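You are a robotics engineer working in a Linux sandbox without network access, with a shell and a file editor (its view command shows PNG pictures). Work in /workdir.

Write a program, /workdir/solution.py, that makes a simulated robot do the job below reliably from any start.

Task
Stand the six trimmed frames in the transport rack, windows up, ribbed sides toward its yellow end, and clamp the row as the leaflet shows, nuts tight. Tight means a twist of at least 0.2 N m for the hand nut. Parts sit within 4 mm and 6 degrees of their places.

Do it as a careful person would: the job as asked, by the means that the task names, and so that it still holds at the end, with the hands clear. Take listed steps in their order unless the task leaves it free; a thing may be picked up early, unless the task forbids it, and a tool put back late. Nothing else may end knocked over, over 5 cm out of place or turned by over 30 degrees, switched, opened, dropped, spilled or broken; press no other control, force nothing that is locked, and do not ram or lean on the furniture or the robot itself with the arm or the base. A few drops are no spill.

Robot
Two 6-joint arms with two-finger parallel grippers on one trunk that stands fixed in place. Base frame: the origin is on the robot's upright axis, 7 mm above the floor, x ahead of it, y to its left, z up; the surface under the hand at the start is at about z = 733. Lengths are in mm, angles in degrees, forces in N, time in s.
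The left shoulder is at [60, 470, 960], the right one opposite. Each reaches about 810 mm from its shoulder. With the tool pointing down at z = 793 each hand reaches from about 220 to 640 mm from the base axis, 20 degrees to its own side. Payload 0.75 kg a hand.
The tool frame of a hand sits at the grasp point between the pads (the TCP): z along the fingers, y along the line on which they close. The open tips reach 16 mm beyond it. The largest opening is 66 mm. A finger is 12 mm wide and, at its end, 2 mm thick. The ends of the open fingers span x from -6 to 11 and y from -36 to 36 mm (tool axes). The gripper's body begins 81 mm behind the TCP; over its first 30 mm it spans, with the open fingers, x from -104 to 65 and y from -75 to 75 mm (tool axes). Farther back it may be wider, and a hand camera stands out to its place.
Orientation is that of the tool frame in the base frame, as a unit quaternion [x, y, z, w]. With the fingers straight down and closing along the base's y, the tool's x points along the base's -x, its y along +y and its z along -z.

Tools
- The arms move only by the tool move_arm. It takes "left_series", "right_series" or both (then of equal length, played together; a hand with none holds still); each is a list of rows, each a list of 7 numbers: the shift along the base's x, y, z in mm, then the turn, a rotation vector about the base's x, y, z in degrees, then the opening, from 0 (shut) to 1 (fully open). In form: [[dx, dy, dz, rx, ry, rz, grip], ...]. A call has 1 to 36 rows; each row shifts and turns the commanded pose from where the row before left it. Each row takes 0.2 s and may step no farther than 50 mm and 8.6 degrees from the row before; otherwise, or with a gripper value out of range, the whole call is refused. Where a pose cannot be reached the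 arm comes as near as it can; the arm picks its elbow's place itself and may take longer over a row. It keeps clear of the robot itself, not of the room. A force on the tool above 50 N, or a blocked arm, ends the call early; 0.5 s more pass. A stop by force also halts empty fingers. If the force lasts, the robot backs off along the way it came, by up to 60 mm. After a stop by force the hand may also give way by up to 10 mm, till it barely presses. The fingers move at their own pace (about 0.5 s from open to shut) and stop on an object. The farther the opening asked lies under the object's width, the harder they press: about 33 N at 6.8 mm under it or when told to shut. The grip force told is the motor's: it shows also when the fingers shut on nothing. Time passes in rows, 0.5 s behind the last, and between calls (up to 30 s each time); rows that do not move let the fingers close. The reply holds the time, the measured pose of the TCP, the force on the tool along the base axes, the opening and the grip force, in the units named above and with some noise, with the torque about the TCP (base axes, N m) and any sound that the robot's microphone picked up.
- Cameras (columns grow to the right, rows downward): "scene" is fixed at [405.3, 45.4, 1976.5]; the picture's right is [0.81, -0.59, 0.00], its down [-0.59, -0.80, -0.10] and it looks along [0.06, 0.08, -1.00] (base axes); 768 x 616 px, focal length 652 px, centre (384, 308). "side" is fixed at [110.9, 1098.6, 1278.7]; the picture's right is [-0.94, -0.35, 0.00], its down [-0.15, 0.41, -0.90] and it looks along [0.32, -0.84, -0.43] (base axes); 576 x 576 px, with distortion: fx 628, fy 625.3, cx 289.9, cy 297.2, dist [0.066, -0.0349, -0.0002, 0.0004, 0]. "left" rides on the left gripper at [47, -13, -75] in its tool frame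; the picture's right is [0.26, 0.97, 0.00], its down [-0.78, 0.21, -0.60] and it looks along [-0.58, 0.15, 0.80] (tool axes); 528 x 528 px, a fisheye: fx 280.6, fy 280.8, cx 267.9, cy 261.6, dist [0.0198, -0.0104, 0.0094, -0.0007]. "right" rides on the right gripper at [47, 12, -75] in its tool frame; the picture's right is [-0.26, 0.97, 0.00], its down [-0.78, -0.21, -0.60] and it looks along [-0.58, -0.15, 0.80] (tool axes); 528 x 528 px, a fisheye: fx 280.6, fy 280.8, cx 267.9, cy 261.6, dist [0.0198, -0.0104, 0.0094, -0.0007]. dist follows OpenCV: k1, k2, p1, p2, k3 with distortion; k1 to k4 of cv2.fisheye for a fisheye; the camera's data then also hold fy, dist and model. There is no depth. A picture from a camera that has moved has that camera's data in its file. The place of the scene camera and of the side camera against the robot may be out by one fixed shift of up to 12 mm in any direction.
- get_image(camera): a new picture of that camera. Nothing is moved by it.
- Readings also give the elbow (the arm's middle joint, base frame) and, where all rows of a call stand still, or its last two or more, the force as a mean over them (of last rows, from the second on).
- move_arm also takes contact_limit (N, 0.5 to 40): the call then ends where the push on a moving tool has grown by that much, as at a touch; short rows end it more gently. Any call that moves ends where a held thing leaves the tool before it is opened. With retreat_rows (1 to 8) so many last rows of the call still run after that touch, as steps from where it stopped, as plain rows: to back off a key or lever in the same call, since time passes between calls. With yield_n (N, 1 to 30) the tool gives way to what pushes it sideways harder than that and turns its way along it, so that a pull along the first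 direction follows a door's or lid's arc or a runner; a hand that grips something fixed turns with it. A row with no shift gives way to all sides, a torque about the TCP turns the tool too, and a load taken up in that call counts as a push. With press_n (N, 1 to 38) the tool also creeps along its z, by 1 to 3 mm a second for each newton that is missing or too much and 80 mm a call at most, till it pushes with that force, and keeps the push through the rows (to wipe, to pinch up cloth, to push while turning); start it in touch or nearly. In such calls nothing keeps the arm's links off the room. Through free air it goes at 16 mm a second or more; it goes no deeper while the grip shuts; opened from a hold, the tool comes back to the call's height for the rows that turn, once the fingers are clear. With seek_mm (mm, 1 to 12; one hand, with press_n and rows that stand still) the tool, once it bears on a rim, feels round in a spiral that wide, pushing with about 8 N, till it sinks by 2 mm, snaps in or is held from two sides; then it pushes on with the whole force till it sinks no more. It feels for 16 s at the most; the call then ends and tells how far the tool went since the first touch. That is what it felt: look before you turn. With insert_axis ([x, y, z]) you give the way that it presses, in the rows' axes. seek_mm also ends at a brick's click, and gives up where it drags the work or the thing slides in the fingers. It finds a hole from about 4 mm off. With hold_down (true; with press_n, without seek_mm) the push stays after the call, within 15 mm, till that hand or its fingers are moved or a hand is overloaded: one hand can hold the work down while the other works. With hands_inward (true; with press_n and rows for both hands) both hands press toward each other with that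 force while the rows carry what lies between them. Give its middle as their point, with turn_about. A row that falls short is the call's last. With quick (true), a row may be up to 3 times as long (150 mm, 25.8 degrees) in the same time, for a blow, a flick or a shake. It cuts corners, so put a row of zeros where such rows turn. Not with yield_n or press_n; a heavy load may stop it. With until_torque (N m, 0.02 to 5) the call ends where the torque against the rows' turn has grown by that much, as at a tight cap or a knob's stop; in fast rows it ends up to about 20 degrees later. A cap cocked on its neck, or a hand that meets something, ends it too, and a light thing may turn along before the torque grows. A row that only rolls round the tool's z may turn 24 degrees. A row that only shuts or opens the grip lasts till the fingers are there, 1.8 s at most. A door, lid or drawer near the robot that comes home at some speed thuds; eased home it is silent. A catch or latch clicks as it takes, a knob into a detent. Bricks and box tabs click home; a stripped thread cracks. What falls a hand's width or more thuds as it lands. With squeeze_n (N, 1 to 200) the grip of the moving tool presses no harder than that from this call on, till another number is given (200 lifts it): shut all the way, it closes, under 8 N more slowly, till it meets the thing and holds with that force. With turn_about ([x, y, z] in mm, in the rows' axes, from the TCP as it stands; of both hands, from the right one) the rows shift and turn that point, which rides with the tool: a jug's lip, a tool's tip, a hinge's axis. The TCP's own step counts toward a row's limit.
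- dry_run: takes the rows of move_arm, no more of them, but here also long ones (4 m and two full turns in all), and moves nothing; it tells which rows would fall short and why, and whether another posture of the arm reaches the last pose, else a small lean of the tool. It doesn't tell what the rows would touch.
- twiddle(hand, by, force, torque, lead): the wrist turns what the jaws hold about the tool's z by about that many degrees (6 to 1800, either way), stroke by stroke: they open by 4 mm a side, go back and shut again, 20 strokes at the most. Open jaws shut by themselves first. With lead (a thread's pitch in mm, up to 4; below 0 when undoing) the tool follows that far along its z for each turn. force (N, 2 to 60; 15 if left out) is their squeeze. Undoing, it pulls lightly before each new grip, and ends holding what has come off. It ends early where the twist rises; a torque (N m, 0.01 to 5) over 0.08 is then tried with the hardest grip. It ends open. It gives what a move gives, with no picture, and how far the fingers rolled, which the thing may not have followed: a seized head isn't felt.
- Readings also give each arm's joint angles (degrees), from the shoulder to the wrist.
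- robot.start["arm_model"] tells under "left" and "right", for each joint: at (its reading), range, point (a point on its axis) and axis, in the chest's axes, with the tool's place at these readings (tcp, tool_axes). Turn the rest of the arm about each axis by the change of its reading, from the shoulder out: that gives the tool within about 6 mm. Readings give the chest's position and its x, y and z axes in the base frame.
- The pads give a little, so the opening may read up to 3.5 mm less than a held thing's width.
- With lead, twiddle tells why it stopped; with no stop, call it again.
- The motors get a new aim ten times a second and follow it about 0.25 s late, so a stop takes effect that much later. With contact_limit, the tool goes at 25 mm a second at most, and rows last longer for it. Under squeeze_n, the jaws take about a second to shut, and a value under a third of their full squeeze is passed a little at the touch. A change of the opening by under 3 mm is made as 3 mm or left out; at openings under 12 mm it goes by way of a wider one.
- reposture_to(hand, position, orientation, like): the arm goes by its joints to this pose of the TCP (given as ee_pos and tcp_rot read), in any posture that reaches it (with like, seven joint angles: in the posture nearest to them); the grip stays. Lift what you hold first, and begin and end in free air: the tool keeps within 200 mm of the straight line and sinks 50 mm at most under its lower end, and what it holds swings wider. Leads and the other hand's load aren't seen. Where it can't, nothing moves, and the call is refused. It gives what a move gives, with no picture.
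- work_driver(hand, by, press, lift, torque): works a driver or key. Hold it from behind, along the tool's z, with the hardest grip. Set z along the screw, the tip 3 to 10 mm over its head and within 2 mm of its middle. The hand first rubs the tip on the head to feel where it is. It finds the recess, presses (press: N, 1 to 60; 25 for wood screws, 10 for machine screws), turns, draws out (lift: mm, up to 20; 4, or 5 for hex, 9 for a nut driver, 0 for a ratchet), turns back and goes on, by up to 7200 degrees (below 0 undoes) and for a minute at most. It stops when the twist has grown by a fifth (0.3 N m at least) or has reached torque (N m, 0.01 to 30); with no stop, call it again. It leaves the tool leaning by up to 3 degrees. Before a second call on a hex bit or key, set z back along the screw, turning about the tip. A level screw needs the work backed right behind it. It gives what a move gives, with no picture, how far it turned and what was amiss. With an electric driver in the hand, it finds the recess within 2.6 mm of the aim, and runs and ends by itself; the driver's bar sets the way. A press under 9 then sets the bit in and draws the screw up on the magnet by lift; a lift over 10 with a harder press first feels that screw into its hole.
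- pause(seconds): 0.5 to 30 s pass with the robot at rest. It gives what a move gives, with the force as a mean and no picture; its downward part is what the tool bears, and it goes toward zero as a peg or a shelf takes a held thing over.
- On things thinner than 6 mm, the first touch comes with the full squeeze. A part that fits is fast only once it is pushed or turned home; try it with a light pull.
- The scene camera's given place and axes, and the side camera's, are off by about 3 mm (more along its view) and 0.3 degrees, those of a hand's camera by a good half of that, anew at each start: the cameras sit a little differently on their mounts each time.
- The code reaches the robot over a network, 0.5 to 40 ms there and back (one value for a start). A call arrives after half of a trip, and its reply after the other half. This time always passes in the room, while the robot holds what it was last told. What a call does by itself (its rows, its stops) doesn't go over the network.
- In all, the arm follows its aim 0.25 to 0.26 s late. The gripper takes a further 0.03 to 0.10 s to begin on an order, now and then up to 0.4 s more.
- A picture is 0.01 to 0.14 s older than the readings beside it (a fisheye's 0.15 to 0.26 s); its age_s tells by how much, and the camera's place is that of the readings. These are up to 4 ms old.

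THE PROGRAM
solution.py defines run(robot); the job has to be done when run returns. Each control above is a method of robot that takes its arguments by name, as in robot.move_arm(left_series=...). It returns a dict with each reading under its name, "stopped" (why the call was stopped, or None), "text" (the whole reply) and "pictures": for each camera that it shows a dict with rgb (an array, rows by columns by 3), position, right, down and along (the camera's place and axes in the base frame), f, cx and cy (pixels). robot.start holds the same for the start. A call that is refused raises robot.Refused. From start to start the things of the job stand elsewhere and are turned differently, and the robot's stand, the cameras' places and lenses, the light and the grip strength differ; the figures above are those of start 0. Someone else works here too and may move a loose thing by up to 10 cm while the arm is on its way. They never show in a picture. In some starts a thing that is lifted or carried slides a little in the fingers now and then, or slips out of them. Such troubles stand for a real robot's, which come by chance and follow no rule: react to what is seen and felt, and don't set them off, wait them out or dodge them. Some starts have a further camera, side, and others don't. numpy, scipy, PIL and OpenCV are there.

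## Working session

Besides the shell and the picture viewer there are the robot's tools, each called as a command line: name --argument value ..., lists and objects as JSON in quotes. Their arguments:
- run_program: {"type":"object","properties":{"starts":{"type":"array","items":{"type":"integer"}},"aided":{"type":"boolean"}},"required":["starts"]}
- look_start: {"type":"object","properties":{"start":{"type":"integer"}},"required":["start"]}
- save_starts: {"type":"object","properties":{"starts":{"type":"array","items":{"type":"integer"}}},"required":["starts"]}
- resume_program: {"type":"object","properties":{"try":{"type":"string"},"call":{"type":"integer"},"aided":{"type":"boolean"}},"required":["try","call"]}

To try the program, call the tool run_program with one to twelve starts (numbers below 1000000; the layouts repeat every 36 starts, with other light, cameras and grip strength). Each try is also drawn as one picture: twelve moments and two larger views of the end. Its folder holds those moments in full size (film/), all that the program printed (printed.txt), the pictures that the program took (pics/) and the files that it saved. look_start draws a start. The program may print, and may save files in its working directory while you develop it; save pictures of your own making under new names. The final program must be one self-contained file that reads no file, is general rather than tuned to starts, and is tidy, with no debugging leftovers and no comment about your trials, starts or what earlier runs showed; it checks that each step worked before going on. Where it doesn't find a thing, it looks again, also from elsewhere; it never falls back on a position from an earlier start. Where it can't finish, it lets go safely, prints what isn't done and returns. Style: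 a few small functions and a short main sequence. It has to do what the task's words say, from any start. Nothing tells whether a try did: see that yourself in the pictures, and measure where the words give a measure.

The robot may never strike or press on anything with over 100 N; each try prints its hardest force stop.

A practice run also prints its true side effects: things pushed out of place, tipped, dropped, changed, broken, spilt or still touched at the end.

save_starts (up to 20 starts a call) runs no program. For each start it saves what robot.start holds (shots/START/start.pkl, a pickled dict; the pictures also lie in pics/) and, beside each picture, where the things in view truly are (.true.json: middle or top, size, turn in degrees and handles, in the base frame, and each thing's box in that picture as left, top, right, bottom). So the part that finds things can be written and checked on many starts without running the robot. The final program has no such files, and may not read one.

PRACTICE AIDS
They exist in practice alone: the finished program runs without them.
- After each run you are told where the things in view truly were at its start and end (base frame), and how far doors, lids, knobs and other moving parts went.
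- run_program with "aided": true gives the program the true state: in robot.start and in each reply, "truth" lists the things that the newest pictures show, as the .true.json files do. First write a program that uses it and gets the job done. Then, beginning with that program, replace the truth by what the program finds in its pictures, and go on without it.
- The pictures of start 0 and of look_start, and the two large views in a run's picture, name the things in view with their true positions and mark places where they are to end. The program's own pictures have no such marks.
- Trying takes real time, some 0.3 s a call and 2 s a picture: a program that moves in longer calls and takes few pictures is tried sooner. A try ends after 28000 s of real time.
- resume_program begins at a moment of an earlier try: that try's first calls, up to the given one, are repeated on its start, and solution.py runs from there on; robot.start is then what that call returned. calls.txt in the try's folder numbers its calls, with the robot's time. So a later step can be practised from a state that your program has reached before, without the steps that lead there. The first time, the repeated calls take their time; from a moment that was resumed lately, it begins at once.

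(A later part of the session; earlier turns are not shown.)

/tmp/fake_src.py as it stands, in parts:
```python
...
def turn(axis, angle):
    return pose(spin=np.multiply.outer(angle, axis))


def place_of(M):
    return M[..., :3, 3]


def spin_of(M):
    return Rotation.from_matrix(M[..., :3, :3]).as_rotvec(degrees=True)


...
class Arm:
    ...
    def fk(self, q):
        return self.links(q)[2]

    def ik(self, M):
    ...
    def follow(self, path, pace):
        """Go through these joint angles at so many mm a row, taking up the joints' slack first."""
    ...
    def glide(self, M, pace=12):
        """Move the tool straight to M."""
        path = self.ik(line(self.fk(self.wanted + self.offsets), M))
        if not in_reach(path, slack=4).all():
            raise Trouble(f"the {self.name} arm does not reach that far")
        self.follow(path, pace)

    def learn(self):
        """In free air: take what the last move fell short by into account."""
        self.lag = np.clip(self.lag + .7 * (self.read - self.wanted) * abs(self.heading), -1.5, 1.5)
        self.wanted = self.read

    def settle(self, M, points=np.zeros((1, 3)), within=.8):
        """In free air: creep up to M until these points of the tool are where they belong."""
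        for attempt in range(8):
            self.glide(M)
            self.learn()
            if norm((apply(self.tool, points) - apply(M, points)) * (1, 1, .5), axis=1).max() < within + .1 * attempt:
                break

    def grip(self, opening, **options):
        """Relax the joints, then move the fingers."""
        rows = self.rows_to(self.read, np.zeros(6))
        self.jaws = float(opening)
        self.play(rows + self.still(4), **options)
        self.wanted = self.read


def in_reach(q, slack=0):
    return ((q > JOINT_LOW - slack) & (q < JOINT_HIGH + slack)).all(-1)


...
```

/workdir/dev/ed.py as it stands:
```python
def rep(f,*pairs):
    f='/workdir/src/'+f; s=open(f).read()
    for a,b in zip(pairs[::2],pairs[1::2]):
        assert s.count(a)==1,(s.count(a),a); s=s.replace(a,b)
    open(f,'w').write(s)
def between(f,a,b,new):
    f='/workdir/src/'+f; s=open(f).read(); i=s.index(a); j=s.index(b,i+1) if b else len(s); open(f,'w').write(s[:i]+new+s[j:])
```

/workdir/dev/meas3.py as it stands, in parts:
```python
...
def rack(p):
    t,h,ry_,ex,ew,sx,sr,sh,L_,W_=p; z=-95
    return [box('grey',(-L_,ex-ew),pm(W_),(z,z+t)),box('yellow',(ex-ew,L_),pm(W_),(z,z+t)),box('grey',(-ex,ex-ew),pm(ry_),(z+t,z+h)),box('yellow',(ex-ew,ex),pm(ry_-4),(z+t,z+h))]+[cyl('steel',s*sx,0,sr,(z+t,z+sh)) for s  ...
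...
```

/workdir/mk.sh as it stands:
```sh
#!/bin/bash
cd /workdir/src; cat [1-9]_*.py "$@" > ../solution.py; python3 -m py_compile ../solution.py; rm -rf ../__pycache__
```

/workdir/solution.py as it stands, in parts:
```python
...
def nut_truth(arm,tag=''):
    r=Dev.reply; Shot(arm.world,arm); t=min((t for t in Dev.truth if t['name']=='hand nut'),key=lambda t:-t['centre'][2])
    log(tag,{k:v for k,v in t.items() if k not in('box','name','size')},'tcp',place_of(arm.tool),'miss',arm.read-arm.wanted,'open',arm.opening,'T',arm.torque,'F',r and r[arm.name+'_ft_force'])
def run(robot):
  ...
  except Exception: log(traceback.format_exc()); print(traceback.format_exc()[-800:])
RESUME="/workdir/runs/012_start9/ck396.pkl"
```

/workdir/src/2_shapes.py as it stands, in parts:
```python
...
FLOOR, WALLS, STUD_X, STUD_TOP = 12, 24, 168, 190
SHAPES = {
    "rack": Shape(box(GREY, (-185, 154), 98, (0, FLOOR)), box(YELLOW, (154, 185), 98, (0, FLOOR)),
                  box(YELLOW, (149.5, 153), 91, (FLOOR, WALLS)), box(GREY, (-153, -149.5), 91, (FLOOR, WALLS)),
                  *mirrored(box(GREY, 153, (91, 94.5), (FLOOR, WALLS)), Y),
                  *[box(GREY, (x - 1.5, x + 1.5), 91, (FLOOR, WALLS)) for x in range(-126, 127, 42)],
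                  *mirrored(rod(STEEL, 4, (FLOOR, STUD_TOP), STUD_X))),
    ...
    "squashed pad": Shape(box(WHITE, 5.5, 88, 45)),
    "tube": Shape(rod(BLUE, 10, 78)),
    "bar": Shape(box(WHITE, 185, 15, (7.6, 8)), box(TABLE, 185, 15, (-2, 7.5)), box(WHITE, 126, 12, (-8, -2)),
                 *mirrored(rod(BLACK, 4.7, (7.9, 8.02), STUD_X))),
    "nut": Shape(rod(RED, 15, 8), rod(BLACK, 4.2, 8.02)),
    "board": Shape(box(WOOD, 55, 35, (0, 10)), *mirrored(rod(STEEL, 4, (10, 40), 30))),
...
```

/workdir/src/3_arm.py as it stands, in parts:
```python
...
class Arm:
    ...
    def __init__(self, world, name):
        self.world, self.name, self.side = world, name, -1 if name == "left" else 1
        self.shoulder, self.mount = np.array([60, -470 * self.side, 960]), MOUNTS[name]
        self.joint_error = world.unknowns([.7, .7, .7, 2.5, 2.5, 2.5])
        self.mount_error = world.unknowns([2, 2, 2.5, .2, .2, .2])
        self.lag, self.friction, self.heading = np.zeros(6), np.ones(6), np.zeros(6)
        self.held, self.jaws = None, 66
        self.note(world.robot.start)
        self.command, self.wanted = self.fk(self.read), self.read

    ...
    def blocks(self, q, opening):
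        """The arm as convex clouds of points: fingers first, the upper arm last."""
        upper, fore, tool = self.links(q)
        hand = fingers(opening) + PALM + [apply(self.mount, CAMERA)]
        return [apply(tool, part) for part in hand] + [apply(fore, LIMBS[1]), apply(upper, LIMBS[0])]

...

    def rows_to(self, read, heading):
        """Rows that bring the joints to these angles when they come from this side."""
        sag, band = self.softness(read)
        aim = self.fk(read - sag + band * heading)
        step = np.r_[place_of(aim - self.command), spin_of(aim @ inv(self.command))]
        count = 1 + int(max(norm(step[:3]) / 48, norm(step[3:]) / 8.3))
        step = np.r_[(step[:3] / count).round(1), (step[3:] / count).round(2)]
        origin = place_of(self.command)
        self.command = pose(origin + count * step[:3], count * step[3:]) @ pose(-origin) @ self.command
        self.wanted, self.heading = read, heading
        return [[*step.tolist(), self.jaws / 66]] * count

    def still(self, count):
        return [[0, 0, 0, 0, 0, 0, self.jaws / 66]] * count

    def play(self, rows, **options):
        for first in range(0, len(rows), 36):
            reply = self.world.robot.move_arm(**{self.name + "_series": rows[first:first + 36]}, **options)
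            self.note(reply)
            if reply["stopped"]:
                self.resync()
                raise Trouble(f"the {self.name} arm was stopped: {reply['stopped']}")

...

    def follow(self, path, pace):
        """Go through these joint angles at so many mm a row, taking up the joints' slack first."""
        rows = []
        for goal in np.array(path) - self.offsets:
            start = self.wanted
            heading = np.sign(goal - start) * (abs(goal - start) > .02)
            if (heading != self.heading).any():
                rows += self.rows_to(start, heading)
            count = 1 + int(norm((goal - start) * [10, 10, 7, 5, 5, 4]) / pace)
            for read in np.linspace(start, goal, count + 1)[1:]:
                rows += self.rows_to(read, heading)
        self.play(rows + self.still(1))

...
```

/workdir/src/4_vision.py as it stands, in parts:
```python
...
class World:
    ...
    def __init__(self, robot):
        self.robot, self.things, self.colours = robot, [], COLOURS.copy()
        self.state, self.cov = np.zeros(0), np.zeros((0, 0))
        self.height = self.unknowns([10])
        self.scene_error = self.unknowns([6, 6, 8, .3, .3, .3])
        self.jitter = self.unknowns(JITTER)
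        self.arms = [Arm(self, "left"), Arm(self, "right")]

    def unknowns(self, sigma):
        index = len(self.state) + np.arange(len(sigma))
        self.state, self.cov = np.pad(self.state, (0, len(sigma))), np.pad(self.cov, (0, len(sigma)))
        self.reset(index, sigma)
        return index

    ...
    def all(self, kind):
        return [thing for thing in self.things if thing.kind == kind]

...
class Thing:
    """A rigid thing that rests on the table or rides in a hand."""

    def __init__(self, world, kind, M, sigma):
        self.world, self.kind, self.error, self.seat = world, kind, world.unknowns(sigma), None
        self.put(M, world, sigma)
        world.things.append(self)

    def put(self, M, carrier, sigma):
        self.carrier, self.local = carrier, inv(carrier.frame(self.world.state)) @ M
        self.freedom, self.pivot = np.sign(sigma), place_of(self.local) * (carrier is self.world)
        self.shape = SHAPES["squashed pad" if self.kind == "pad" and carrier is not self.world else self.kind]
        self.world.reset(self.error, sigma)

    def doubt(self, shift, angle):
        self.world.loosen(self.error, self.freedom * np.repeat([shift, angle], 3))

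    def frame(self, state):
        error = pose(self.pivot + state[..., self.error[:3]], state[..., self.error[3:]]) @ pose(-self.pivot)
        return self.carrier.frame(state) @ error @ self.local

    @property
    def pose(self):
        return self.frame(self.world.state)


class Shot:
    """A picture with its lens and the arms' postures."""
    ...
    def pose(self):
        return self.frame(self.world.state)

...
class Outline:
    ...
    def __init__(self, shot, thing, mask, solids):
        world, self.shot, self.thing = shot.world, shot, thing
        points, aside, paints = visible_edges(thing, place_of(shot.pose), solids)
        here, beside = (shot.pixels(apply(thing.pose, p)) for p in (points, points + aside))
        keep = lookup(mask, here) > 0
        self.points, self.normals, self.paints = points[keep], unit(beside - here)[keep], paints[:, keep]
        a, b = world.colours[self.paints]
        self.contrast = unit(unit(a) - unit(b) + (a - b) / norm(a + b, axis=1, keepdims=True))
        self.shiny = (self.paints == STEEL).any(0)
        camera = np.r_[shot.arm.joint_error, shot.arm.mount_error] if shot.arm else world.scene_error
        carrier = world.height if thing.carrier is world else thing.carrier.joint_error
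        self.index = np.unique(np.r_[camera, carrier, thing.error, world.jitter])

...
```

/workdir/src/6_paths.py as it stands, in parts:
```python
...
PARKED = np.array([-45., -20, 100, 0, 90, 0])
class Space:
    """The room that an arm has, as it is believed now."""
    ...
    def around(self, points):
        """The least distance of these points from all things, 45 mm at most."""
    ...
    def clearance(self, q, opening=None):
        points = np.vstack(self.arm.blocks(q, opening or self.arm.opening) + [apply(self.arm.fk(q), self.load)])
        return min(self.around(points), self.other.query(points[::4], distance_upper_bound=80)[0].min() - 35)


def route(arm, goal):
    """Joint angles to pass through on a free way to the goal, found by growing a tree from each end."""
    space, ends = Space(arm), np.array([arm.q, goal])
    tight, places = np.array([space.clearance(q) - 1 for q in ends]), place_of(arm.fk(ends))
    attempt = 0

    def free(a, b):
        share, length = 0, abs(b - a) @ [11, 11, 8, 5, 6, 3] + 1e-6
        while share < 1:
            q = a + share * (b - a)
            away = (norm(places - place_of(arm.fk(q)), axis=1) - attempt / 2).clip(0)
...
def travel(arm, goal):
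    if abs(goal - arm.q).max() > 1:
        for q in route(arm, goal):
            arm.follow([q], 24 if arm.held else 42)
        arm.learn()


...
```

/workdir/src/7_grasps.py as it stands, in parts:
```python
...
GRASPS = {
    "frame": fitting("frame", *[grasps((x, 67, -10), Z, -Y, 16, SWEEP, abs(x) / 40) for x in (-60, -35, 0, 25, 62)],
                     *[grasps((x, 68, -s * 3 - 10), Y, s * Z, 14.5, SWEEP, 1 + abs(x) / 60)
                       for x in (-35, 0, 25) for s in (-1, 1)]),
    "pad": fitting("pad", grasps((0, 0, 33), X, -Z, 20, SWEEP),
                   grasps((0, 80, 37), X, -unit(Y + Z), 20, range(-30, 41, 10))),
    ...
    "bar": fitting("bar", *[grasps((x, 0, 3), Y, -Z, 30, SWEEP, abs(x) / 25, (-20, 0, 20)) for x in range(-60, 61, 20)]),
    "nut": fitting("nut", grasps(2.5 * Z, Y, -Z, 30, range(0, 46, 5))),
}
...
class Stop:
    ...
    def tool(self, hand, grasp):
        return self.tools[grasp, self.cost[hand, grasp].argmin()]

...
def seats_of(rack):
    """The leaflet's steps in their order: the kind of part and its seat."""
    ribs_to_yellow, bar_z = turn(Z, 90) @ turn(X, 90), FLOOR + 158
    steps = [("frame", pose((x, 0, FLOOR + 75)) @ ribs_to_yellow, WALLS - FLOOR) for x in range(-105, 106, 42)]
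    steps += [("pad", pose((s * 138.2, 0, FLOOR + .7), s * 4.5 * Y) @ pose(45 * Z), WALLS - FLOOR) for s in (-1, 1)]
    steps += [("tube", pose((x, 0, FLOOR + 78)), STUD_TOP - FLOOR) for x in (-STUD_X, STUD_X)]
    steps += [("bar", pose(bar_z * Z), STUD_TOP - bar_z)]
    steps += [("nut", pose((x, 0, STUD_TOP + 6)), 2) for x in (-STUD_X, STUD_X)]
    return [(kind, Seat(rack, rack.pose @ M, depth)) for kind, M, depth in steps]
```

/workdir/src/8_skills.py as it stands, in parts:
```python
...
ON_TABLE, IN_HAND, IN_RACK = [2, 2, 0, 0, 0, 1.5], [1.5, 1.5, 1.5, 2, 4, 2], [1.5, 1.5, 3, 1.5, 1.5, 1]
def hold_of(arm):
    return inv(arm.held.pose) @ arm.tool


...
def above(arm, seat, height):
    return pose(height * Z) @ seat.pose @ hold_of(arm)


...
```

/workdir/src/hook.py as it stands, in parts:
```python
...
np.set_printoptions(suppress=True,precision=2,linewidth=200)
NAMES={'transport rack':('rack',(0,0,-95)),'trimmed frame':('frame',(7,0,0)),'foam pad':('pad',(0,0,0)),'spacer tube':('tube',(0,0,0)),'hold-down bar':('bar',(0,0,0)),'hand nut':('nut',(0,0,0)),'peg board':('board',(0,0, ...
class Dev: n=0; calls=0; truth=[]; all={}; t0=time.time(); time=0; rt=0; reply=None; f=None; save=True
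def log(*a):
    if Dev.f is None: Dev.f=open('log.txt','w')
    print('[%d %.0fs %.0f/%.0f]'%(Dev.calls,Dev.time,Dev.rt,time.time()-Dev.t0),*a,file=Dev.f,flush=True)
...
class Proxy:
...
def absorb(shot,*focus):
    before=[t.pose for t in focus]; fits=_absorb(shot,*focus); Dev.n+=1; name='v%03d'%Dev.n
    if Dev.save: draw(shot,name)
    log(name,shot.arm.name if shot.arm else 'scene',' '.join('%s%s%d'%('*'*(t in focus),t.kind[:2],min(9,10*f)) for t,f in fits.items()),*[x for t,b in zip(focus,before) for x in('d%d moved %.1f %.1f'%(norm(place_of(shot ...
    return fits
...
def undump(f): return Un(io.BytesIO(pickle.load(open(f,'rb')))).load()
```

```bash
cd /workdir; cat runs/013_start9/log.txt | cut -c1-330 | grep -v "^right_\|^chest\|^left_"
```

```text
[397 0s 1/520] start {'centre': [459.0, 209.0, 943.0], 'yaw': -81.0, 'tilt': 3, 'foot_top_z': [934.0, 952.0]} tcp [462.04 209.76 953.92] miss [ 0.05 -0.47  0.47 -0.12 -0.55 -0.04] open 28.7 T [0.22 0.23 0.  ] F None
[397 0s 1/520] [ 33.35  31.48  64.83  -1.04  91.38 -18.08] [{'name': 'transport rack', 'centre': [487.0, 42.0, 840.0], 'size': [370.0, 196.0, 190.0], 'yaw': -81.0, 'tilt': 0, 'foot_top_z': [745.0, 935.0]}]
[399 1036s 7/526] -30 {'centre': [460.0, 210.0, 943.0], 'yaw': -111.0, 'tilt': 3, 'foot_top_z': [934.0, 952.0]} tcp [462.45 210.07 954.25] miss [ 0.09 -0.48  0.43 -0.06 -0.45  0.26] open 28.7 T [0.19 0.33 0.06] F [17.9, -11.9, 3.5]
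[401 1038s 13/532] -60 {'centre': [462.0, 210.0, 943.0], 'yaw': -141.0, 'tilt': 3, 'foot_top_z': [934.0, 952.0]} tcp [464.05 210.68 954.27] miss [ 0.06 -0.51  0.49 -0.21 -0.59 -0.14] open 28.7 T [0.14 0.3  0.12] F [17.5, -11.4, 3.7]
[403 1040s 21/540] -90 {'centre': [463.0, 210.0, 943.0], 'yaw': -171.0, 'tilt': 3, 'foot_top_z': [934.0, 952.0]} tcp [465.09 209.8  954.3 ] miss [-0.02 -0.27  0.09  0.09 -0.21 -0.21] open 28.7 T [0.27 0.24 0.07] F [14.6, -11.6, 2.4]
[405 1043s 28/546] -120 {'centre': [464.0, 209.0, 943.0], 'yaw': 159.0, 'tilt': 4, 'foot_top_z': [934.0, 952.0]} tcp [465.58 209.54 954.38] miss [ 0.06 -0.24  0.03 -0.21  0.01  0.22] open 28.7 T [0.27 0.26 0.07] F [14.2, -11.1, 2.0]
[405 1043s 28/546] time: 1042.8
left joints allow a turn about the tool's z of: [30.0, -310.0]
[407 1045s 31/550] opened {'centre': [465.0, 210.0, 942.0], 'yaw': 157.0, 'tilt': 14, 'foot_top_z': [929.0, 954.0]} tcp [465.07 210.05 953.78] miss [0. 0. 0. 0. 0. 0.] open 39.8 T [-0.19 -0.35 -0.09] F [-3.7, 3.1, -3.9]
[409 1047s 34/553] shut {'centre': [466.0, 210.0, 942.0], 'yaw': 157.0, 'tilt': 13, 'foot_top_z': [929.0, 954.0]} tcp [465.47 210.55 953.88] miss [0. 0. 0. 0. 0. 0.] open 29.2 T [0.09 0.24 0.06] F [7.2, -4.4, 2.7]
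[410 1064s 50/569] REPLY {'stopped': 'the grip shut on nothing'}
[410 1064s 50/569] time: 1063.7
fingers rolled: 0.0
strokes: 0
stopped: the grip shut on nothing
[411 1064s 51/570] twiddle {'centre': [465.0, 215.0, 938.0], 'yaw': 154.0, 'tilt': 51, 'foot_top_z': [918.0, 957.0]} tcp [469.07 210.98 953.32] miss [ -0.32  -0.14   0.39   0.01  -1.32 131.21] open 20.1 T [-0.16 -0.24 -0.02] F [-2.3, 1.2, 1.8]
[412 1084s 71/590] REPLY {'stopped': 'the grip shut on nothing', 'heard': 'thud', 'fingers rolled': 150.0, 'strokes': 2}
[412 1084s 71/590] time: 1083.7
heard: thud
fingers rolled: 150.0
strokes: 2
stopped: the grip shut on nothing
[413 1084s 72/591] twiddle {'centre': [532.0, 356.0, 760.0], 'yaw': 116.0, 'tilt': 90, 'foot_top_z': [739.0, 781.0]} tcp [469.28 209.37 957.62] miss [ -0.11  -0.27  -0.22  -0.14  -0.82 -38.67] open 0.0 T [-0.15 -0.3  -0.03] F [-3.7, 1.1, -0.4]
[414 1086s 73/592] REPLY {'stopped': 'the jaws are shut, and hold nothing'}
[414 1086s 73/592] time: 1085.8
fingers rolled: 0.0
strokes: 0
stopped: the jaws are shut, and hold nothing
[415 1086s 74/593] twiddle {'centre': [532.0, 356.0, 760.0], 'yaw': 116.0, 'tilt': 90, 'foot_top_z': [739.0, 781.0]} tcp [469.28 209.37 957.62] miss [ -0.11  -0.27  -0.22  -0.14  -0.82 -38.67] open 0.0 T [-0.13 -0.31 -0.05] F [-4.1, 1.4, -0.1]
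[415 1086s 74/593] checkpoint end
```

```bash
cd /workdir/src && sed -i 's/rod(RED, 15, 8)/rod(RED, 14.6, 8)/; s/rod(BLUE, 10, 78)/rod(BLUE, 9.8, 78)/' 2_shapes.py && cat > exp2.py <<'E'
def nut_truth(arm,tag=''):
    r=Dev.reply; Shot(arm.world,arm); t=min((t for t in Dev.truth if t['name']=='hand nut'),key=lambda t:-t['centre'][2])
    log(tag,list({k:v for k,v in t.items() if k not in('box','name','size')}.values()),'est',place_of(arm.held.pose-SEAT.pose),'miss',arm.read-arm.wanted,'open',arm.opening,'T',arm.torque,'F',r and r[arm.name+'_ft_force'])
def run(robot):
  global SEAT
  try:
    robot=Proxy(robot)
    world=undump(RESUME); world.robot=robot; Dev.calls=int(RESUME.split('ck')[-1][:-4])
    for t in world.things: t.shape=SHAPES[t.kind]
    arm=world.arms[0]; nut=arm.held; SEAT=seat=seats_of(world.all('rack')[0])[11][1]
    seat.local=seat.local@turn(Z,spin_of(inv(seat.pose)@nut.pose)[2])
    arm.glide(pose(15*Z)@arm.tool); arm.learn()
    nut.put(arm.tool@nut.local,arm,[1.5,1.5,1.5,1,1,1])
    arm.glide(arm.tool@pose(-22*X)); arm.learn()
    absorb(Shot(world,arm),nut); log(world.state[nut.error])
    arm.settle(above(arm,seat,12),within=2)
    arm.settle(above(arm,seat,6),place_of(inv(hold_of(arm)))[None],.4); nut_truth(arm,'hover')
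    arm.glide(above(arm,seat,-4),4); nut_truth(arm,'down'); absorb(Shot(world,arm.other))
    arm.glide(above(arm,seat,-8),4); nut_truth(arm,'down more')
    c=place_of(nut.pose)
    about=lambda a: pose(c)@turn(Z,a)@pose(-c)
    T=arm.fk(arm.wanted+arm.offsets)
    a=0
    while in_reach(arm.ik(about(a-30)@T)) and a>-200:
        a-=30; arm.glide(about(a)@T,30); nut_truth(arm,a)
    absorb(Shot(world,arm.other))
    arm.grip(40); nut_truth(arm,'opened')
    absorb(Shot(world,arm.other))
  except Exception: log(traceback.format_exc()); print(traceback.format_exc()[-800:])
RESUME="/workdir/runs/012_start9/ck396.pkl"
E
cd ..; ./mk.sh hook.py exp2.py
```

```text
(no output)
```

resume_program --try "012_start9" --call 396 --aided true

```text
start 9: the program ran to its end; ended at 1060 s after 24 calls; force stops 0; side effects: none; picture: runs/014_start9/film.png
truly, at the start (base frame, mm): transport rack middle [487.0, 42.0, 840.0], turned -81.0 degrees; trimmed frame middle [422.0, 261.0, 820.0], turned 12.0 degrees; trimmed frame middle [493.0, 387.0, 820.0], turned -169.0 degrees; trimmed frame middle [406.0, 431.0, 820.0], turned 11.0 degrees; trimmed frame middle [468.0, 539.0, 820.0], turned -148.0 degrees; trimmed frame middle [401.0, -287.0, 763.0], turned -76.0 degrees; trimmed frame middle [683.0, -267.0, 763.0], turned 179.0 degrees; foam pad middle [304.0, 118.0, 790.0], turned 14.0 degrees; spacer tube middle [230.0, 462.0, 833.0], turned -92.0 degrees; foam pad middle [362.0, -74.0, 790.0], turned 6.0 degrees; spacer tube middle [228.0, 402.0, 833.0], turned -92.0 degrees; hold-down bar middle [271.0, 16.0, 753.0], turned -80.0 degrees; hand nut middle [222.0, 283.0, 753.0], turned 9.0 degrees; hand nut middle [330.0, 343.0, 753.0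], turned -173.0 degrees; peg board middle [229.0, 432.0, 765.0], turned -92.0 degrees
truly, at the end (base frame, mm): transport rack middle [487.0, 42.0, 840.0], turned -81.0 degrees; trimmed frame middle [465.0, 144.0, 833.0], turned 9.0 degrees; trimmed frame middle [493.0, 387.0, 820.0], turned -169.0 degrees; trimmed frame middle [406.0, 431.0, 820.0], turned 11.0 degrees; trimmed frame middle [468.0, 539.0, 820.0], turned -148.0 degrees; trimmed frame middle [497.0, -62.0, 833.0], turned 9.0 degrees; trimmed frame middle [683.0, -267.0, 763.0], turned 179.0 degrees; foam pad middle [466.0, 180.0, 803.0], turned 99.0 degrees; spacer tube middle [514.0, -123.0, 836.0], turned 159.0 degrees; foam pad middle [514.0, -94.0, 809.0], turned -80.0 degrees; spacer tube middle [461.0, 208.0, 836.0], turned -133.0 degrees; hold-down bar middle [487.0, 43.0, 916.0], turned -81.0 degrees; hand nut middle [222.0, 283.0, 753.0], turned 9.0 degrees; hand nut middle [461.0, 208.0, 939.0], turned 159.0 degrees; leaflet middle [736.0, 134.0, 878.0], turned -66.0 degrees; peg board middle [228.0, 432.0, 765.0], turned -91.0 degrees
```

```bash
cd /workdir; cat runs/014_start9/log.txt | cut -c1-330 | grep -v "^right_\|^chest\|^left_"
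```

```text
[399 1037s 5/7] v001 left ra8 fr6 fr9 pa9 ba9 *nu9 le9 d103 moved 2.4 1.5 err [ 3.9 -0.2 -0.6 -0.   4.6  0.6]
[399 1037s 5/7] [-1.64  1.06  0.72 -0.75 -1.35 -0.07]
[403 1043s 11/13] hover [[459.0, 209.0, 947.0], -81.0, 1, [939.0, 956.0]] est [-0.17 -0.14  5.19] miss [0. 0. 0. 0. 0. 0.] open 28.7 T [-0.04 -0.18  0.07] F [-11.2, 6.8, -2.4]
[405 1045s 15/16] down [[460.0, 210.0, 943.0], -81.0, 1, [934.0, 951.0]] est [0.32 0.77 0.6 ] miss [ 0.01 -0.35 -0.3  -0.25  0.44  0.11] open 28.7 T [0.15 0.33 0.03] F [11.1, -7.8, 17.1]
[406 1045s 16/18] v002 right ra9 fr8 fr9 fr9 fr9 pa9 ba5 bo7 le6
[408 1047s 21/24] down more [[461.0, 208.0, 940.0], -82.0, 0, [932.0, 948.0]] est [ 1.11 -0.48 -0.69] miss [ 0.01 -0.54 -0.54 -0.08  0.38  0.  ] open 28.9 T [ 0.28  0.32 -0.05] F [6.4, -4.6, 7.1]
[410 1050s 28/31] -30 [[461.0, 208.0, 940.0], -111.0, 0, [932.0, 948.0]] est [ 0.51 -0.93 -2.52] miss [ 0.11 -0.58 -0.13  0.06 -0.01  0.21] open 28.7 T [-0.01  0.33  0.09] F [16.3, -11.2, 5.4]
[412 1052s 33/36] -60 [[461.0, 208.0, 940.0], -142.0, 0, [932.0, 948.0]] est [-0.07 -1.01 -2.8 ] miss [ 0.22 -0.56 -0.09  0.04  0.16 -0.08] open 28.7 T [0.3  0.58 0.1 ] F [14.3, -11.4, 5.5]
[414 1054s 40/43] -90 [[461.0, 208.0, 940.0], -171.0, 0, [932.0, 948.0]] est [-0.66 -0.88 -2.78] miss [ 0.2  -0.71  0.12  0.25  0.2   0.27] open 28.7 T [0.38 0.49 0.07] F [11.6, -10.5, 5.4]
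[416 1057s 45/48] -120 [[461.0, 208.0, 939.0], 159.0, 0, [931.0, 948.0]] est [-1.01 -0.38 -2.93] miss [ 0.21 -0.77  0.23  0.15  0.4   0.04] open 28.7 T [0.41 0.43 0.12] F [8.8, -8.4, 5.0]
[417 1057s 46/50] v003 right ra9 fr8 fr9 fr8 fr9 pa9 ba6 bo7 le6
[419 1060s 51/55] opened [[461.0, 208.0, 939.0], 159.0, 0, [931.0, 947.0]] est [-0.85  0.04 -2.87] miss [0. 0. 0. 0. 0. 0.] open 39.8 T [-0.04  0.05 -0.04] F [6.0, -3.9, 0.5]
[420 1060s 52/56] v004 right ra9 fr8 fr9 fr8 fr9 pa9 ba6 bo7 le6
```

```bash
cd /workdir/src && cat > exp2.py <<'E'
def nut_truth(arm,tag='',pic=True):
    r=Dev.reply
    if pic: Shot(arm.world,arm)
    t=min((t for t in Dev.truth if t['name']=='hand nut'),key=lambda t:-t['centre'][2])
    log(tag,pic and list({k:v for k,v in t.items() if k not in('box','name','size')}.values()),'est',place_of(arm.held.pose-SEAT.pose),'miss',arm.read-arm.wanted,'open',arm.opening,'T',arm.torque,'F',r and r[arm.name+'_ft_force'])
def run(robot):
  global SEAT
  try:
    robot=Proxy(robot)
    world=undump(RESUME); world.robot=robot; Dev.calls=int(RESUME.split('ck')[-1][:-4])
    for t in world.things: t.shape=SHAPES[t.kind]
    arm=world.arms[0]; nut=arm.held; SEAT=seat=seats_of(world.all('rack')[0])[11][1]
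    seat.local=seat.local@turn(Z,spin_of(inv(seat.pose)@nut.pose)[2])
    arm.glide(pose(15*Z)@arm.tool); arm.learn()
    nut.put(arm.tool@nut.local,arm,[1.5,1.5,1.5,1,1,1])
    arm.glide(arm.tool@pose(-22*X)); arm.learn()
    absorb(Shot(world,arm),nut); log(world.state[nut.error])
    arm.settle(above(arm,seat,12),within=2)
    arm.settle(above(arm,seat,6),place_of(inv(hold_of(arm)))[None],.4); nut_truth(arm,'hover')
    arm.glide(above(arm,seat,-4),4); nut_truth(arm,'down')
    arm.glide(above(arm,seat,-9),4); nut_truth(arm,'down more')
    for r in (1.2,2.4):
        if Dev.truth and max(t['centre'][2] for t in Dev.truth if t['name']=='hand nut')<942: break
        arm.follow(arm.ik(pose(r*turn(Z,np.arange(0,361,45))[:,:3,0])@above(arm,seat,-8)),4); nut_truth(arm,('ring',r))
    c=place_of(seat.pose); about=lambda a: pose(c)@turn(Z,a)@pose(-c)
    for a in (20,45,90,125):
        arm.glide(about(-a)@above(arm,seat,-7),30); nut_truth(arm,a)
        arm.glide(about(-a)@above(arm,seat,7),6); nut_truth(arm,'pull')
        arm.glide(about(-a)@above(arm,seat,-7),6); nut_truth(arm,'back',False)
    arm.grip(42)
    def path(z):
        q=arm.ik(pose(c+Z*(z+11))@turn(Z,-np.arange(0,360,20))@turn(Y,180)); q=q[np.argsort(q[:,5])[::-1]]; return q[in_reach(q)]
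    z=-2
    for k in range(16):
        P=path(z); arm.follow([P[-1],P[0]],48); arm.learn(); arm.settle(arm.fk(P[0])); arm.grip(0)
        try: arm.follow([path(z-1)[-1]],48) if z>-7.5 else None
        except Trouble as e: log(e)
        if z<=-7.5:
            for q in path(z-1):
                arm.follow([q],48); nut_truth(arm,'slow',abs(arm.torque[2])>.15)
        nut_truth(arm,('stroke',k))
        tight=abs(arm.torque[2])>.3
        z=max(t['centre'][2] for t in Dev.truth if t['name']=='hand nut')-941
        arm.grip(42)
        if tight: break
  except Exception: log(traceback.format_exc()); print(traceback.format_exc()[-800:])
RESUME="/workdir/runs/012_start9/ck396.pkl"
E
cd ..; ./mk.sh hook.py exp2.py
```

```text
(no output)
```

resume_program --try "012_start9" --call 396 --aided true

```text
start 9: the program ran to its end; ended at 1304 s after 106 calls; force stops 0; side effects: none; picture: runs/015_start9/film.png
truly, at the start (base frame, mm): transport rack middle [487.0, 42.0, 840.0], turned -81.0 degrees; trimmed frame middle [422.0, 261.0, 820.0], turned 12.0 degrees; trimmed frame middle [493.0, 387.0, 820.0], turned -169.0 degrees; trimmed frame middle [406.0, 431.0, 820.0], turned 11.0 degrees; trimmed frame middle [468.0, 539.0, 820.0], turned -148.0 degrees; trimmed frame middle [401.0, -287.0, 763.0], turned -76.0 degrees; trimmed frame middle [683.0, -267.0, 763.0], turned 179.0 degrees; foam pad middle [304.0, 118.0, 790.0], turned 14.0 degrees; spacer tube middle [230.0, 462.0, 833.0], turned -92.0 degrees; foam pad middle [362.0, -74.0, 790.0], turned 6.0 degrees; spacer tube middle [228.0, 402.0, 833.0], turned -92.0 degrees; hold-down bar middle [271.0, 16.0, 753.0], turned -80.0 degrees; hand nut middle [222.0, 283.0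, 753.0], turned 9.0 degrees; hand nut middle [330.0, 343.0, 753.0], turned -173.0 degrees; peg board middle [229.0, 432.0, 765.0], turned -92.0 degrees
truly, at the end (base frame, mm): transport rack middle [492.0, 50.0, 840.0], turned -83.0 degrees; trimmed frame middle [471.0, 154.0, 833.0], turned 7.0 degrees; trimmed frame middle [493.0, 387.0, 820.0], turned -169.0 degrees; trimmed frame middle [406.0, 431.0, 820.0], turned 11.0 degrees; trimmed frame middle [468.0, 539.0, 820.0], turned -148.0 degrees; trimmed frame middle [498.0, -55.0, 833.0], turned 8.0 degrees; trimmed frame middle [683.0, -267.0, 763.0], turned 179.0 degrees; foam pad middle [474.0, 188.0, 803.0], turned 97.0 degrees; spacer tube middle [514.0, -117.0, 836.0], turned 158.0 degrees; foam pad middle [510.0, -88.0, 803.0], turned -83.0 degrees; spacer tube middle [470.0, 217.0, 836.0], turned -135.0 degrees; hold-down bar middle [492.0, 51.0, 916.0], turned -83.0 degrees; hand nut middle [222.0, 283.0, 753.0], turned 9.0 degrees; hand nut middle [471.0, 217.0, 933.0], turned 106.0 degrees; leaflet middle [736.0, 134.0, 878.0], turned -66.0 degrees; peg board middle [228.0, 432.0, 765.0], turned -91.0 degrees
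Traceback (most recent call last):
  File "solution.py", line 1073, in run
    arm.follow([q],48); nut_truth(arm,'slow',abs(arm.torque[2])>.15)
    ~~~~~~~~~~^^^^^^^^
  File "solution.py", line 333, in follow
    self.play(rows + self.still(1))
    ~~~~~~~~~^^^^^^^^^^^^^^^^^^^^^^
  File "solution.py", line 311, in play
    raise Trouble(f"the {self.name} arm was stopped: {reply['stopped']}")
<run_path>.Trouble: the left arm was stopped: stopped in row 3 (left hand): the held thing left the tool; the commanded pose is now the measured one
```

```bash
cd /workdir; cat runs/015_start9/log.txt | cut -c1-230 | tr -s ' '| sed 's/\.0\([],]\)/\1/g'
```

```text
[399 1037s 6/8] v001 left ra8 fr7 fr9 pa8 ba9 *nu9 le9 d103 moved 2.4 1.6 err [ 3.3 -0.1 -1.1 -0.4 4.4 -0.4]
[399 1037s 6/8] [-1.66 1.01 0.74 -0.79 -1.38 -0.08]
[404 1044s 14/16] hover [[459, 209, 949], -81, 1, [940, 957]] est [0.03 0.19 6.58] miss [0. 0. 0. 0. 0. 0.] open 28.7 T [0.23 0.27 0.01] F [17.5, -11.6, 2.6]
[406 1046s 18/20] down [[459, 208, 943], -81, 1, [934, 951]] est [-0.17 -0.55 0.8 ] miss [-0.01 -0.27 -0.49 0.18 0.56 0.17] open 28.7 T [0.28 0.29 0.04] F [10.8, -7.9, 17]
[408 1048s 22/24] down more [[461, 208, 940], -81, 0, [932, 948]] est [ 1.31 -0.68 -2.37] miss [-0.07 -0.42 -0.61 0.13 0.38 0.27] open 28.7 T [0.17 0.25 0.05] F [7.6, -5.4, 16.4]
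[410 1050s 28/30] 20 [[461, 208, 940], -100, 0, [932, 948]] est [ 0.72 -1.06 -2.32] miss [ 0.05 -0.28 -0.46 0.01 0.27 0.35] open 28.7 T [-0.05 0.42 0.06] F [16.6, -11.3, 3.9]
[412 1051s 35/37] pull [[456, 206, 944], -101, 1, [936, 952]] est [-3.96 -3.14 2.23] miss [ 0.48 0.07 0.82 0.23 -0.53 0.34] open 28.7 T [-0.05 -0.55 -0.01] F [-10.1, 4.1, -18.3]
[413 1053s 39/41] back False est [-2.46 -0.46 -2.28] miss [ 0.22 -0.18 -0.58 -0.02 1.21 0.26] open 28.7 T [0.26 0.52 0.01] F [5, -5.7, 18.4]
[415 1055s 45/47] 45 [[457, 209, 940], -125, 0, [932, 948]] est [-3.22 -0.72 -2.35] miss [ 0.23 -0.49 -0.09 0.15 0.79 0.34] open 28.7 T [0.2 0.37 0.13] F [11.3, -10.2, 6.4]
[417 1057s 50/52] pull [[457, 206, 946], -125, 1, [937, 954]] est [-3.8 -3.47 3.75] miss [ 0.48 -0.06 0.72 0.29 -0.51 0.52] open 28.7 T [-0.18 -0.39 -0.01] F [-11.3, 4.2, -18.1]
[418 1059s 54/56] back False est [-1.09 1.11 -2.56] miss [-0.04 -0.35 -0.27 0.02 0.79 0.24] open 28.7 T [0.24 0.51 0.07] F [6.2, -4.8, 19]
[420 1062s 62/65] 90 [[459, 210, 940], -170, 0, [932, 948]] est [-2.17 1.22 -2.7 ] miss [-0.06 -0.5 -0.05 0.24 0.78 0.49] open 28.7 T [0.15 0.24 0.09] F [8.4, -7.8, 7]
[422 1064s 68/70] pull [[458, 208, 944], -170, 1, [936, 952]] est [-3.71 -1.19 2.19] miss [ 0.23 0.03 0.85 0.33 -0.4 0.54] open 28.7 T [-0.04 -0.32 0.01] F [-9.1, 5.5, -17.9]
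[423 1066s 72/74] back False est [-2.15 2.04 -2.54] miss [ 0.1 -0.48 -0.07 -0.32 0.96 0.28] open 28.7 T [0.23 0.45 0.05] F [1.8, -2.9, 17.6]
[425 1068s 79/81] 125 [[459, 211, 939], 156, 0, [931, 947]] est [-2.79 2.62 -2.71] miss [-0.09 -0.85 0.49 0.05 0.47 0.31] open 28.7 T [0.53 0.38 0.07] F [5.6, -5.9, 6.2]
[427 1070s 84/86] pull [[458, 207, 947], 156, 1, [938, 955]] est [-4.14 -1.43 5.2 ] miss [ 0.28 -0.22 0.66 0.33 -0.1 0.19] open 28.7 T [-0.02 -0.36 0.03] F [-11.3, 6.1, -17.6]
[428 1072s 89/91] back False est [-1.42 3.53 -2.04] miss [-0.09 -0.45 -0.27 -0.35 1.26 0.34] open 28.7 T [ 0.21 0.55 -0.01] F [-0.7, 0.1, 19]
[437 1102s 126/128] ('stroke', 0) [[461, 212, 938], -142, 0, [930, 946]] est [ 1.96 3.91 -3.34] miss [-0.48 -0.13 0.06 -0.59 -0.47 0.25] open 27.9 T [0.29 0.25 0.06] F [5.3, 0.8, 4.8]
[445 1131s 162/165] ('stroke', 1) [[461, 213, 937], -79, 0, [929, 945]] est [ 0.91 3.91 -4.44] miss [-0.47 -0.16 0.13 -0.47 -0.31 0.24] open 28.1 T [0.26 0.22 0.05] F [-2.4, 6.6, 4.4]
[453 1159s 199/202] ('stroke', 2) [[460, 214, 936], -17, 0, [928, 944]] est [ 0.64 4.7 -6.27] miss [-0.3 -0.22 0.4 -0.99 -0.46 0.73] open 28.1 T [0.07 0.1 0.02] F [7, 0.6, 0.9]
[461 1188s 235/238] ('stroke', 3) [[462, 215, 935], 42, 0, [927, 943]] est [ 3.97 6.11 -8.04] miss [-0.8 0.48 -0.59 -0.65 0.14 -0.18] open 27.7 T [-0.09 -0.58 0.03] F [-9.7, 11.4, 0.2]
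[470 1218s 279/281] ('stroke', 4) [[456, 214, 934], 120, 0, [926, 942]] est [ 0.3 5.87 -9.53] miss [-0.64 -0.01 0.3 -0.43 -0.12 0.07] open 26.5 T [0.22 0.33 0.04] F [17.6, -6.6, 0.6]
[478 1246s 318/321] ('stroke', 5) [[461, 214, 937], -145, 3, [929, 946]] est [ 8.85 6.19 -6.64] miss [-1.05 0.14 -0.7 -0.82 -0.79 0.2 ] open 24.0 T [0.21 0.07 0.09] F [9.8, -1.3, 6.9]
[486 1275s 368/371] ('stroke', 6) [[449, 210, 933], -59, 0, [925, 941]] est [-3.44 2.22 -6.22] miss [-0.13 -0.2 0.36 -0.2 0.15 0.41] open 24.1 T [0.21 0.2 0.03] F [6.9, -3.2, -0.6]
[494 1295s 387/390] slow False est [-4.09 -2. -8.3 ] miss [ 0.37 -0.11 -0.17 0.45 0.17 -0.02] open 26.7 T [0.17 0.17 0.09] F [-1.3, -3.2, 7.5]
[495 1297s 391/393] slow False est [-5.26 -3.94 -8.3 ] miss [ 0.53 -0.13 -0.12 0.93 0.2 0.52] open 25.5 T [-0.14 -0.45 0.09] F [-4.5, -2.3, -0.6]
[496 1298s 394/397] slow False est [-6.93 -4.78 -8.71] miss [ 0.73 -0.16 -0. 1.08 0.48 0.58] open 24.8 T [0.2 0.1 0.12] F [2.6, -7.3, 7.8]
[498 1300s 399/402] slow [[461, 213, 933], 65, 0, [925, 941]] est [-4.48 -2.58 -8.32] miss [ 0.54 -0.28 0.11 0.74 0.36 0.83] open 24.3 T [0.01 0.07 0.17] F [1, -4, 4.4]
[500 1302s 404/407] slow [[466, 215, 933], 45, 0, [925, 941]] est [-2.29 0.31 -8.13] miss [ 0.18 -0.29 0.1 0.6 0.57 0.44] open 23.5 T [-0.08 -0.29 0.16] F [-9.9, 3.8, 1.1]
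[501 1303s 407/410] REPLY {'stopped': 'stopped in row 3 (left hand): the held thing left the tool; the commanded pose is now the measured one', 'stopped in row 3 (left hand)': 'the held thing left the tool; the commanded pose is n
[502 1304s 408/410] Traceback (most recent call last):
 File "solution.py", line 1073, in run
 arm.follow([q],48); nut_truth(arm,'slow',abs(arm.torque[2])>.15)
 ~~~~~~~~~~^^^^^^^^
 File "solution.py", line 333, in follow
 self.play(rows + self.still(1))
 ~~~~~~~~~^^^^^^^^^^^^^^^^^^^^^^
 File "solution.py", line 311, in play
 raise Trouble(f"the {self.name} arm was stopped: {reply['stopped']}")
<run_path>.Trouble: the left arm was stopped: stopped in row 3 (left hand): the held thing left the tool; the commanded pose is now the measured one
```

```bash
cd /workdir/src && PYTHONPATH=../dev python3 - <<'E'
from ed import *
rep('3_arm.py','''        self.joint_error = world.unknowns([.7, .7, .7, 2.5, 2.5, 2.5])
''','''        self.joint_error = self.depends_on = world.unknowns([.7, .7, .7, 2.5, 2.5, 2.5])
''','''    def rows_to(self, read, heading):''','''    def rows_to(self, read, heading, stride=1):''',
'''        count = 1 + int(max(norm(step[:3]) / 48, norm(step[3:]) / 8.3))''','''        count = 1 + int(max(norm(step[:3]) / 48, norm(step[3:]) / 8.4) / stride)''',
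'''    def follow(self, path, pace):''','''    def follow(self, path, pace, **options):''',
'''        rows = []
        for goal in np.array(path)''','''        rows, quick = [], pace > 40
        for goal in np.array(path)''',
'''                rows += self.rows_to(read, heading)
        self.play(rows + self.still(1))''','''                rows += self.rows_to(read, heading, 3 if quick else 1)
        self.play(rows + self.still(1), quick=quick, **options)''')
rep('4_vision.py','''        self.height = self.unknowns([10])''','''        self.height = self.depends_on = self.unknowns([10])''',
'''rests on the table or rides in a hand''','''rests on the table or rides on the rack or in a hand''',
'''        self.freedom, self.pivot = np.sign(sigma), place_of(self.local) * (carrier is self.world)
        self.shape = SHAPES["squashed pad" if self.kind == "pad" and carrier is not self.world else self.kind]
''','''        self.freedom, self.depends_on = np.sign(sigma), np.r_[self.error, carrier.depends_on]
        self.pivot = place_of(self.local) * (carrier not in self.world.arms)
        self.shape = SHAPES["squashed pad" if self.kind == "pad" and carrier in self.world.arms else self.kind]
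''','''        carrier = world.height if thing.carrier is world else thing.carrier.joint_error
        self.index = np.unique(np.r_[camera, carrier, thing.error, world.jitter])''','''        self.index = np.unique(np.r_[camera, thing.depends_on, world.jitter])''')
rep('7_grasps.py','range(0, 46, 5)','range(0, 71, 5)','pose((x, 0, STUD_TOP + 6)), 2)','pose((x, 0, STUD_TOP + 5)), 3)')
E
cat > exp2.py <<'E'
NUT_HOME, PITCH = 186, 1.25

def longest_stroke(arm, nut):
    """Tool poses around the nut's middle along the longest clockwise turn that the arm can make."""
    space, best = Space(arm, nut), []
    home = place_of(nut.carrier.pose @ pose([*nut.local[:2, 3], NUT_HOME]))
    for hold in GRASPS["nut"][0]:
        ring, stroke = turn(Z, -np.arange(0, 720, 8)) @ hold, []
        low, high = (arm.ik(pose(home + height * Z) @ ring) for height in (0, 12))
        usable = in_reach(low) & in_reach(high) & (abs(low - np.roll(low, 1, 0)).max(1) < 25)
        for tool, q, fine in zip(ring, low, usable) if usable.sum() > 2 * len(best) else ():
            stroke = stroke + [tool] if fine and space.clearance(q, 46) > 1 and space.clear_body(q) else []
            best = max(best, stroke, key=len)
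    return np.array(best)

def nut_truth(arm,tag='',pic=True):
    r=Dev.reply
    if pic: Shot(arm.world,arm)
    t=min((t for t in Dev.truth if t['name']=='hand nut'),key=lambda t:-t['centre'][2])
    log(tag,pic and list({k:v for k,v in t.items() if k not in('box','name','size','foot_top_z')}.values()),[t['yaw'] for t in Dev.truth if 'rack' in t['name']],'miss',arm.read-arm.wanted,'lag',spin_of(arm.fk(arm.read)@inv(arm.fk(arm.wanted)))[2].round(2),'open',arm.opening,'T',arm.torque[2])
def run(robot):
  try:
    robot=Proxy(robot)
    world=undump(RESUME); world.robot=robot; Dev.calls=int(RESUME.split('ck')[-1][:-4])
    world.depends_on=world.height; rack=world.all('rack')[0]
    for a in world.arms: a.depends_on=a.joint_error
    for t in world.things: t.shape=SHAPES[t.kind]; t.depends_on=np.r_[t.error,t.carrier.depends_on]
    for t in world.things:
        if t.seat is not None and t.kind!='nut': t.put(t.pose,rack,IN_RACK)
    arm=world.arms[0]; nut=arm.held; seat=seats_of(rack)[11][1]
    seat.local=seat.local@turn(Z,spin_of(inv(seat.pose)@nut.pose)[2])
    arm.glide(pose(15*Z)@arm.tool); arm.learn()
    nut.put(arm.tool@nut.local,arm,[1.5,1.5,1.5,1,1,1])
    arm.glide(arm.tool@pose(-22*X)); arm.learn()
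    absorb(Shot(world,arm),nut); log(world.state[nut.error])
    arm.settle(above(arm,seat,12),within=2)
    arm.settle(above(arm,seat,6),place_of(inv(hold_of(arm)))[None],.4); nut_truth(arm,'hover')
    arm.glide(above(arm,seat,-8),4); nut_truth(arm,'down more')
    for r in (1.2,2.4):
        if Dev.truth and max(t['centre'][2] for t in Dev.truth if t['name']=='hand nut')<942: break
        arm.follow(arm.ik(pose(r*turn(Z,np.arange(0,361,45))[:,:3,0])@above(arm,seat,-7)),4); nut_truth(arm,('ring',r))
    c=place_of(nut.pose); about=lambda a: pose(c)@turn(Z,a)@pose(-c)
    arm.glide(about(-50)@above(arm,seat,-7),30); nut_truth(arm,50)
    arm.grip(46); nut.put(seat.pose,rack,[.1,.1,1,0,0,0]); arm.held=None
    travel(arm.other,PARKED)
    stroke=longest_stroke(arm,nut); log(len(stroke),stroke[0])
    arm.glide(pose(30*Z)@arm.tool); travel(arm,arm.ik(pose(place_of(nut.pose)+30*Z)@stroke[0]))
    for k in range(14):
        rack.doubt(1.5,.5); absorb(Shot(world,arm),nut)
        c=place_of(nut.pose); h=(inv(rack.pose)@nut.pose)[2,3]-NUT_HOME; log('height',h)
        arm.settle(pose(c)@stroke[0],within=1.2); arm.grip(0)
        P=arm.ik(pose(c-np.outer(np.arange(len(stroke)),Z)*PITCH/45)@stroke)
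        if k<7:
            try: arm.follow(P,40,until_torque=.3)
            except Trouble as e: log(e); break
            nut_truth(arm,('stroke',k),False)
        else:
            for i,q in enumerate(P):
                if i%2 and arm.torque[2]<.14: continue
                arm.follow([q],40); nut_truth(arm,('slow',i),abs(arm.torque[2])>.15)
                n=globals().get('N',0)+(arm.torque[2]>.3); globals()['N']=n
                if n>5: break
            if n>5: break
        nut.local=pose(-Z*len(P)*PITCH/45)@nut.local
        arm.grip(46); arm.follow(arm.ik(pose(c+4*Z)@stroke[::3][::-1]),100); arm.learn()
    arm.grip(46)
  except Exception: log(traceback.format_exc()); print(traceback.format_exc()[-800:])
RESUME="/workdir/runs/012_start9/ck396.pkl"
E
PYTHONPATH=../dev python3 - <<'E'
from ed import *
rep('6_paths.py','''

def route(''','''
    def clear_body(self, q):
        return self.around(np.vstack(self.arm.blocks(q, 46)[4:])) > 5


def route(''')
E
cd ..; ./mk.sh hook.py exp2.py
```

```text
(no output)
```

resume_program --try "012_start9" --call 396 --aided true

```text
start 9: the program ran to its end; ended at 1311 s after 169 calls; force stops 0; side effects: none; picture: runs/016_start9/film.png
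truly, at the start (base frame, mm): transport rack middle [487.0, 42.0, 840.0], turned -81.0 degrees; trimmed frame middle [422.0, 261.0, 820.0], turned 12.0 degrees; trimmed frame middle [493.0, 387.0, 820.0], turned -169.0 degrees; trimmed frame middle [406.0, 431.0, 820.0], turned 11.0 degrees; trimmed frame middle [468.0, 539.0, 820.0], turned -148.0 degrees; trimmed frame middle [401.0, -287.0, 763.0], turned -76.0 degrees; trimmed frame middle [683.0, -267.0, 763.0], turned 179.0 degrees; foam pad middle [304.0, 118.0, 790.0], turned 14.0 degrees; spacer tube middle [230.0, 462.0, 833.0], turned -92.0 degrees; foam pad middle [362.0, -74.0, 790.0], turned 6.0 degrees; spacer tube middle [228.0, 402.0, 833.0], turned -92.0 degrees; hold-down bar middle [271.0, 16.0, 753.0], turned -80.0 degrees; hand nut middle [222.0, 283.0, 753.0], turned 9.0 degrees; hand nut middle [330.0, 343.0, 753.0], turned -173.0 degrees; peg board middle [229.0, 432.0, 765.0], turned -92.0 degrees
truly, at the end (base frame, mm): transport rack middle [491.0, 44.0, 840.0], turned -82.0 degrees; trimmed frame middle [471.0, 146.0, 833.0], turned 8.0 degrees; trimmed frame middle [493.0, 387.0, 820.0], turned -169.0 degrees; trimmed frame middle [406.0, 431.0, 820.0], turned 11.0 degrees; trimmed frame middle [468.0, 539.0, 820.0], turned -148.0 degrees; trimmed frame middle [499.0, -60.0, 833.0], turned 8.0 degrees; trimmed frame middle [683.0, -267.0, 763.0], turned 179.0 degrees; foam pad middle [473.0, 182.0, 803.0], turned 97.0 degrees; spacer tube middle [514.0, -122.0, 836.0], turned 158.0 degrees; foam pad middle [514.0, -92.0, 809.0], turned -81.0 degrees; spacer tube middle [468.0, 211.0, 836.0], turned -135.0 degrees; hold-down bar middle [491.0, 45.0, 916.0], turned -82.0 degrees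; hand nut middle [222.0, 283.0, 753.0], turned 9.0 degrees; hand nut middle [468.0, 211.0, 933.0], turned -29.0 degrees; leaflet middle [736.0, 134.0, 878.0], turned -66.0 degrees; peg board middle [228.0, 432.0, 765.0], turned -91.0 degrees
```

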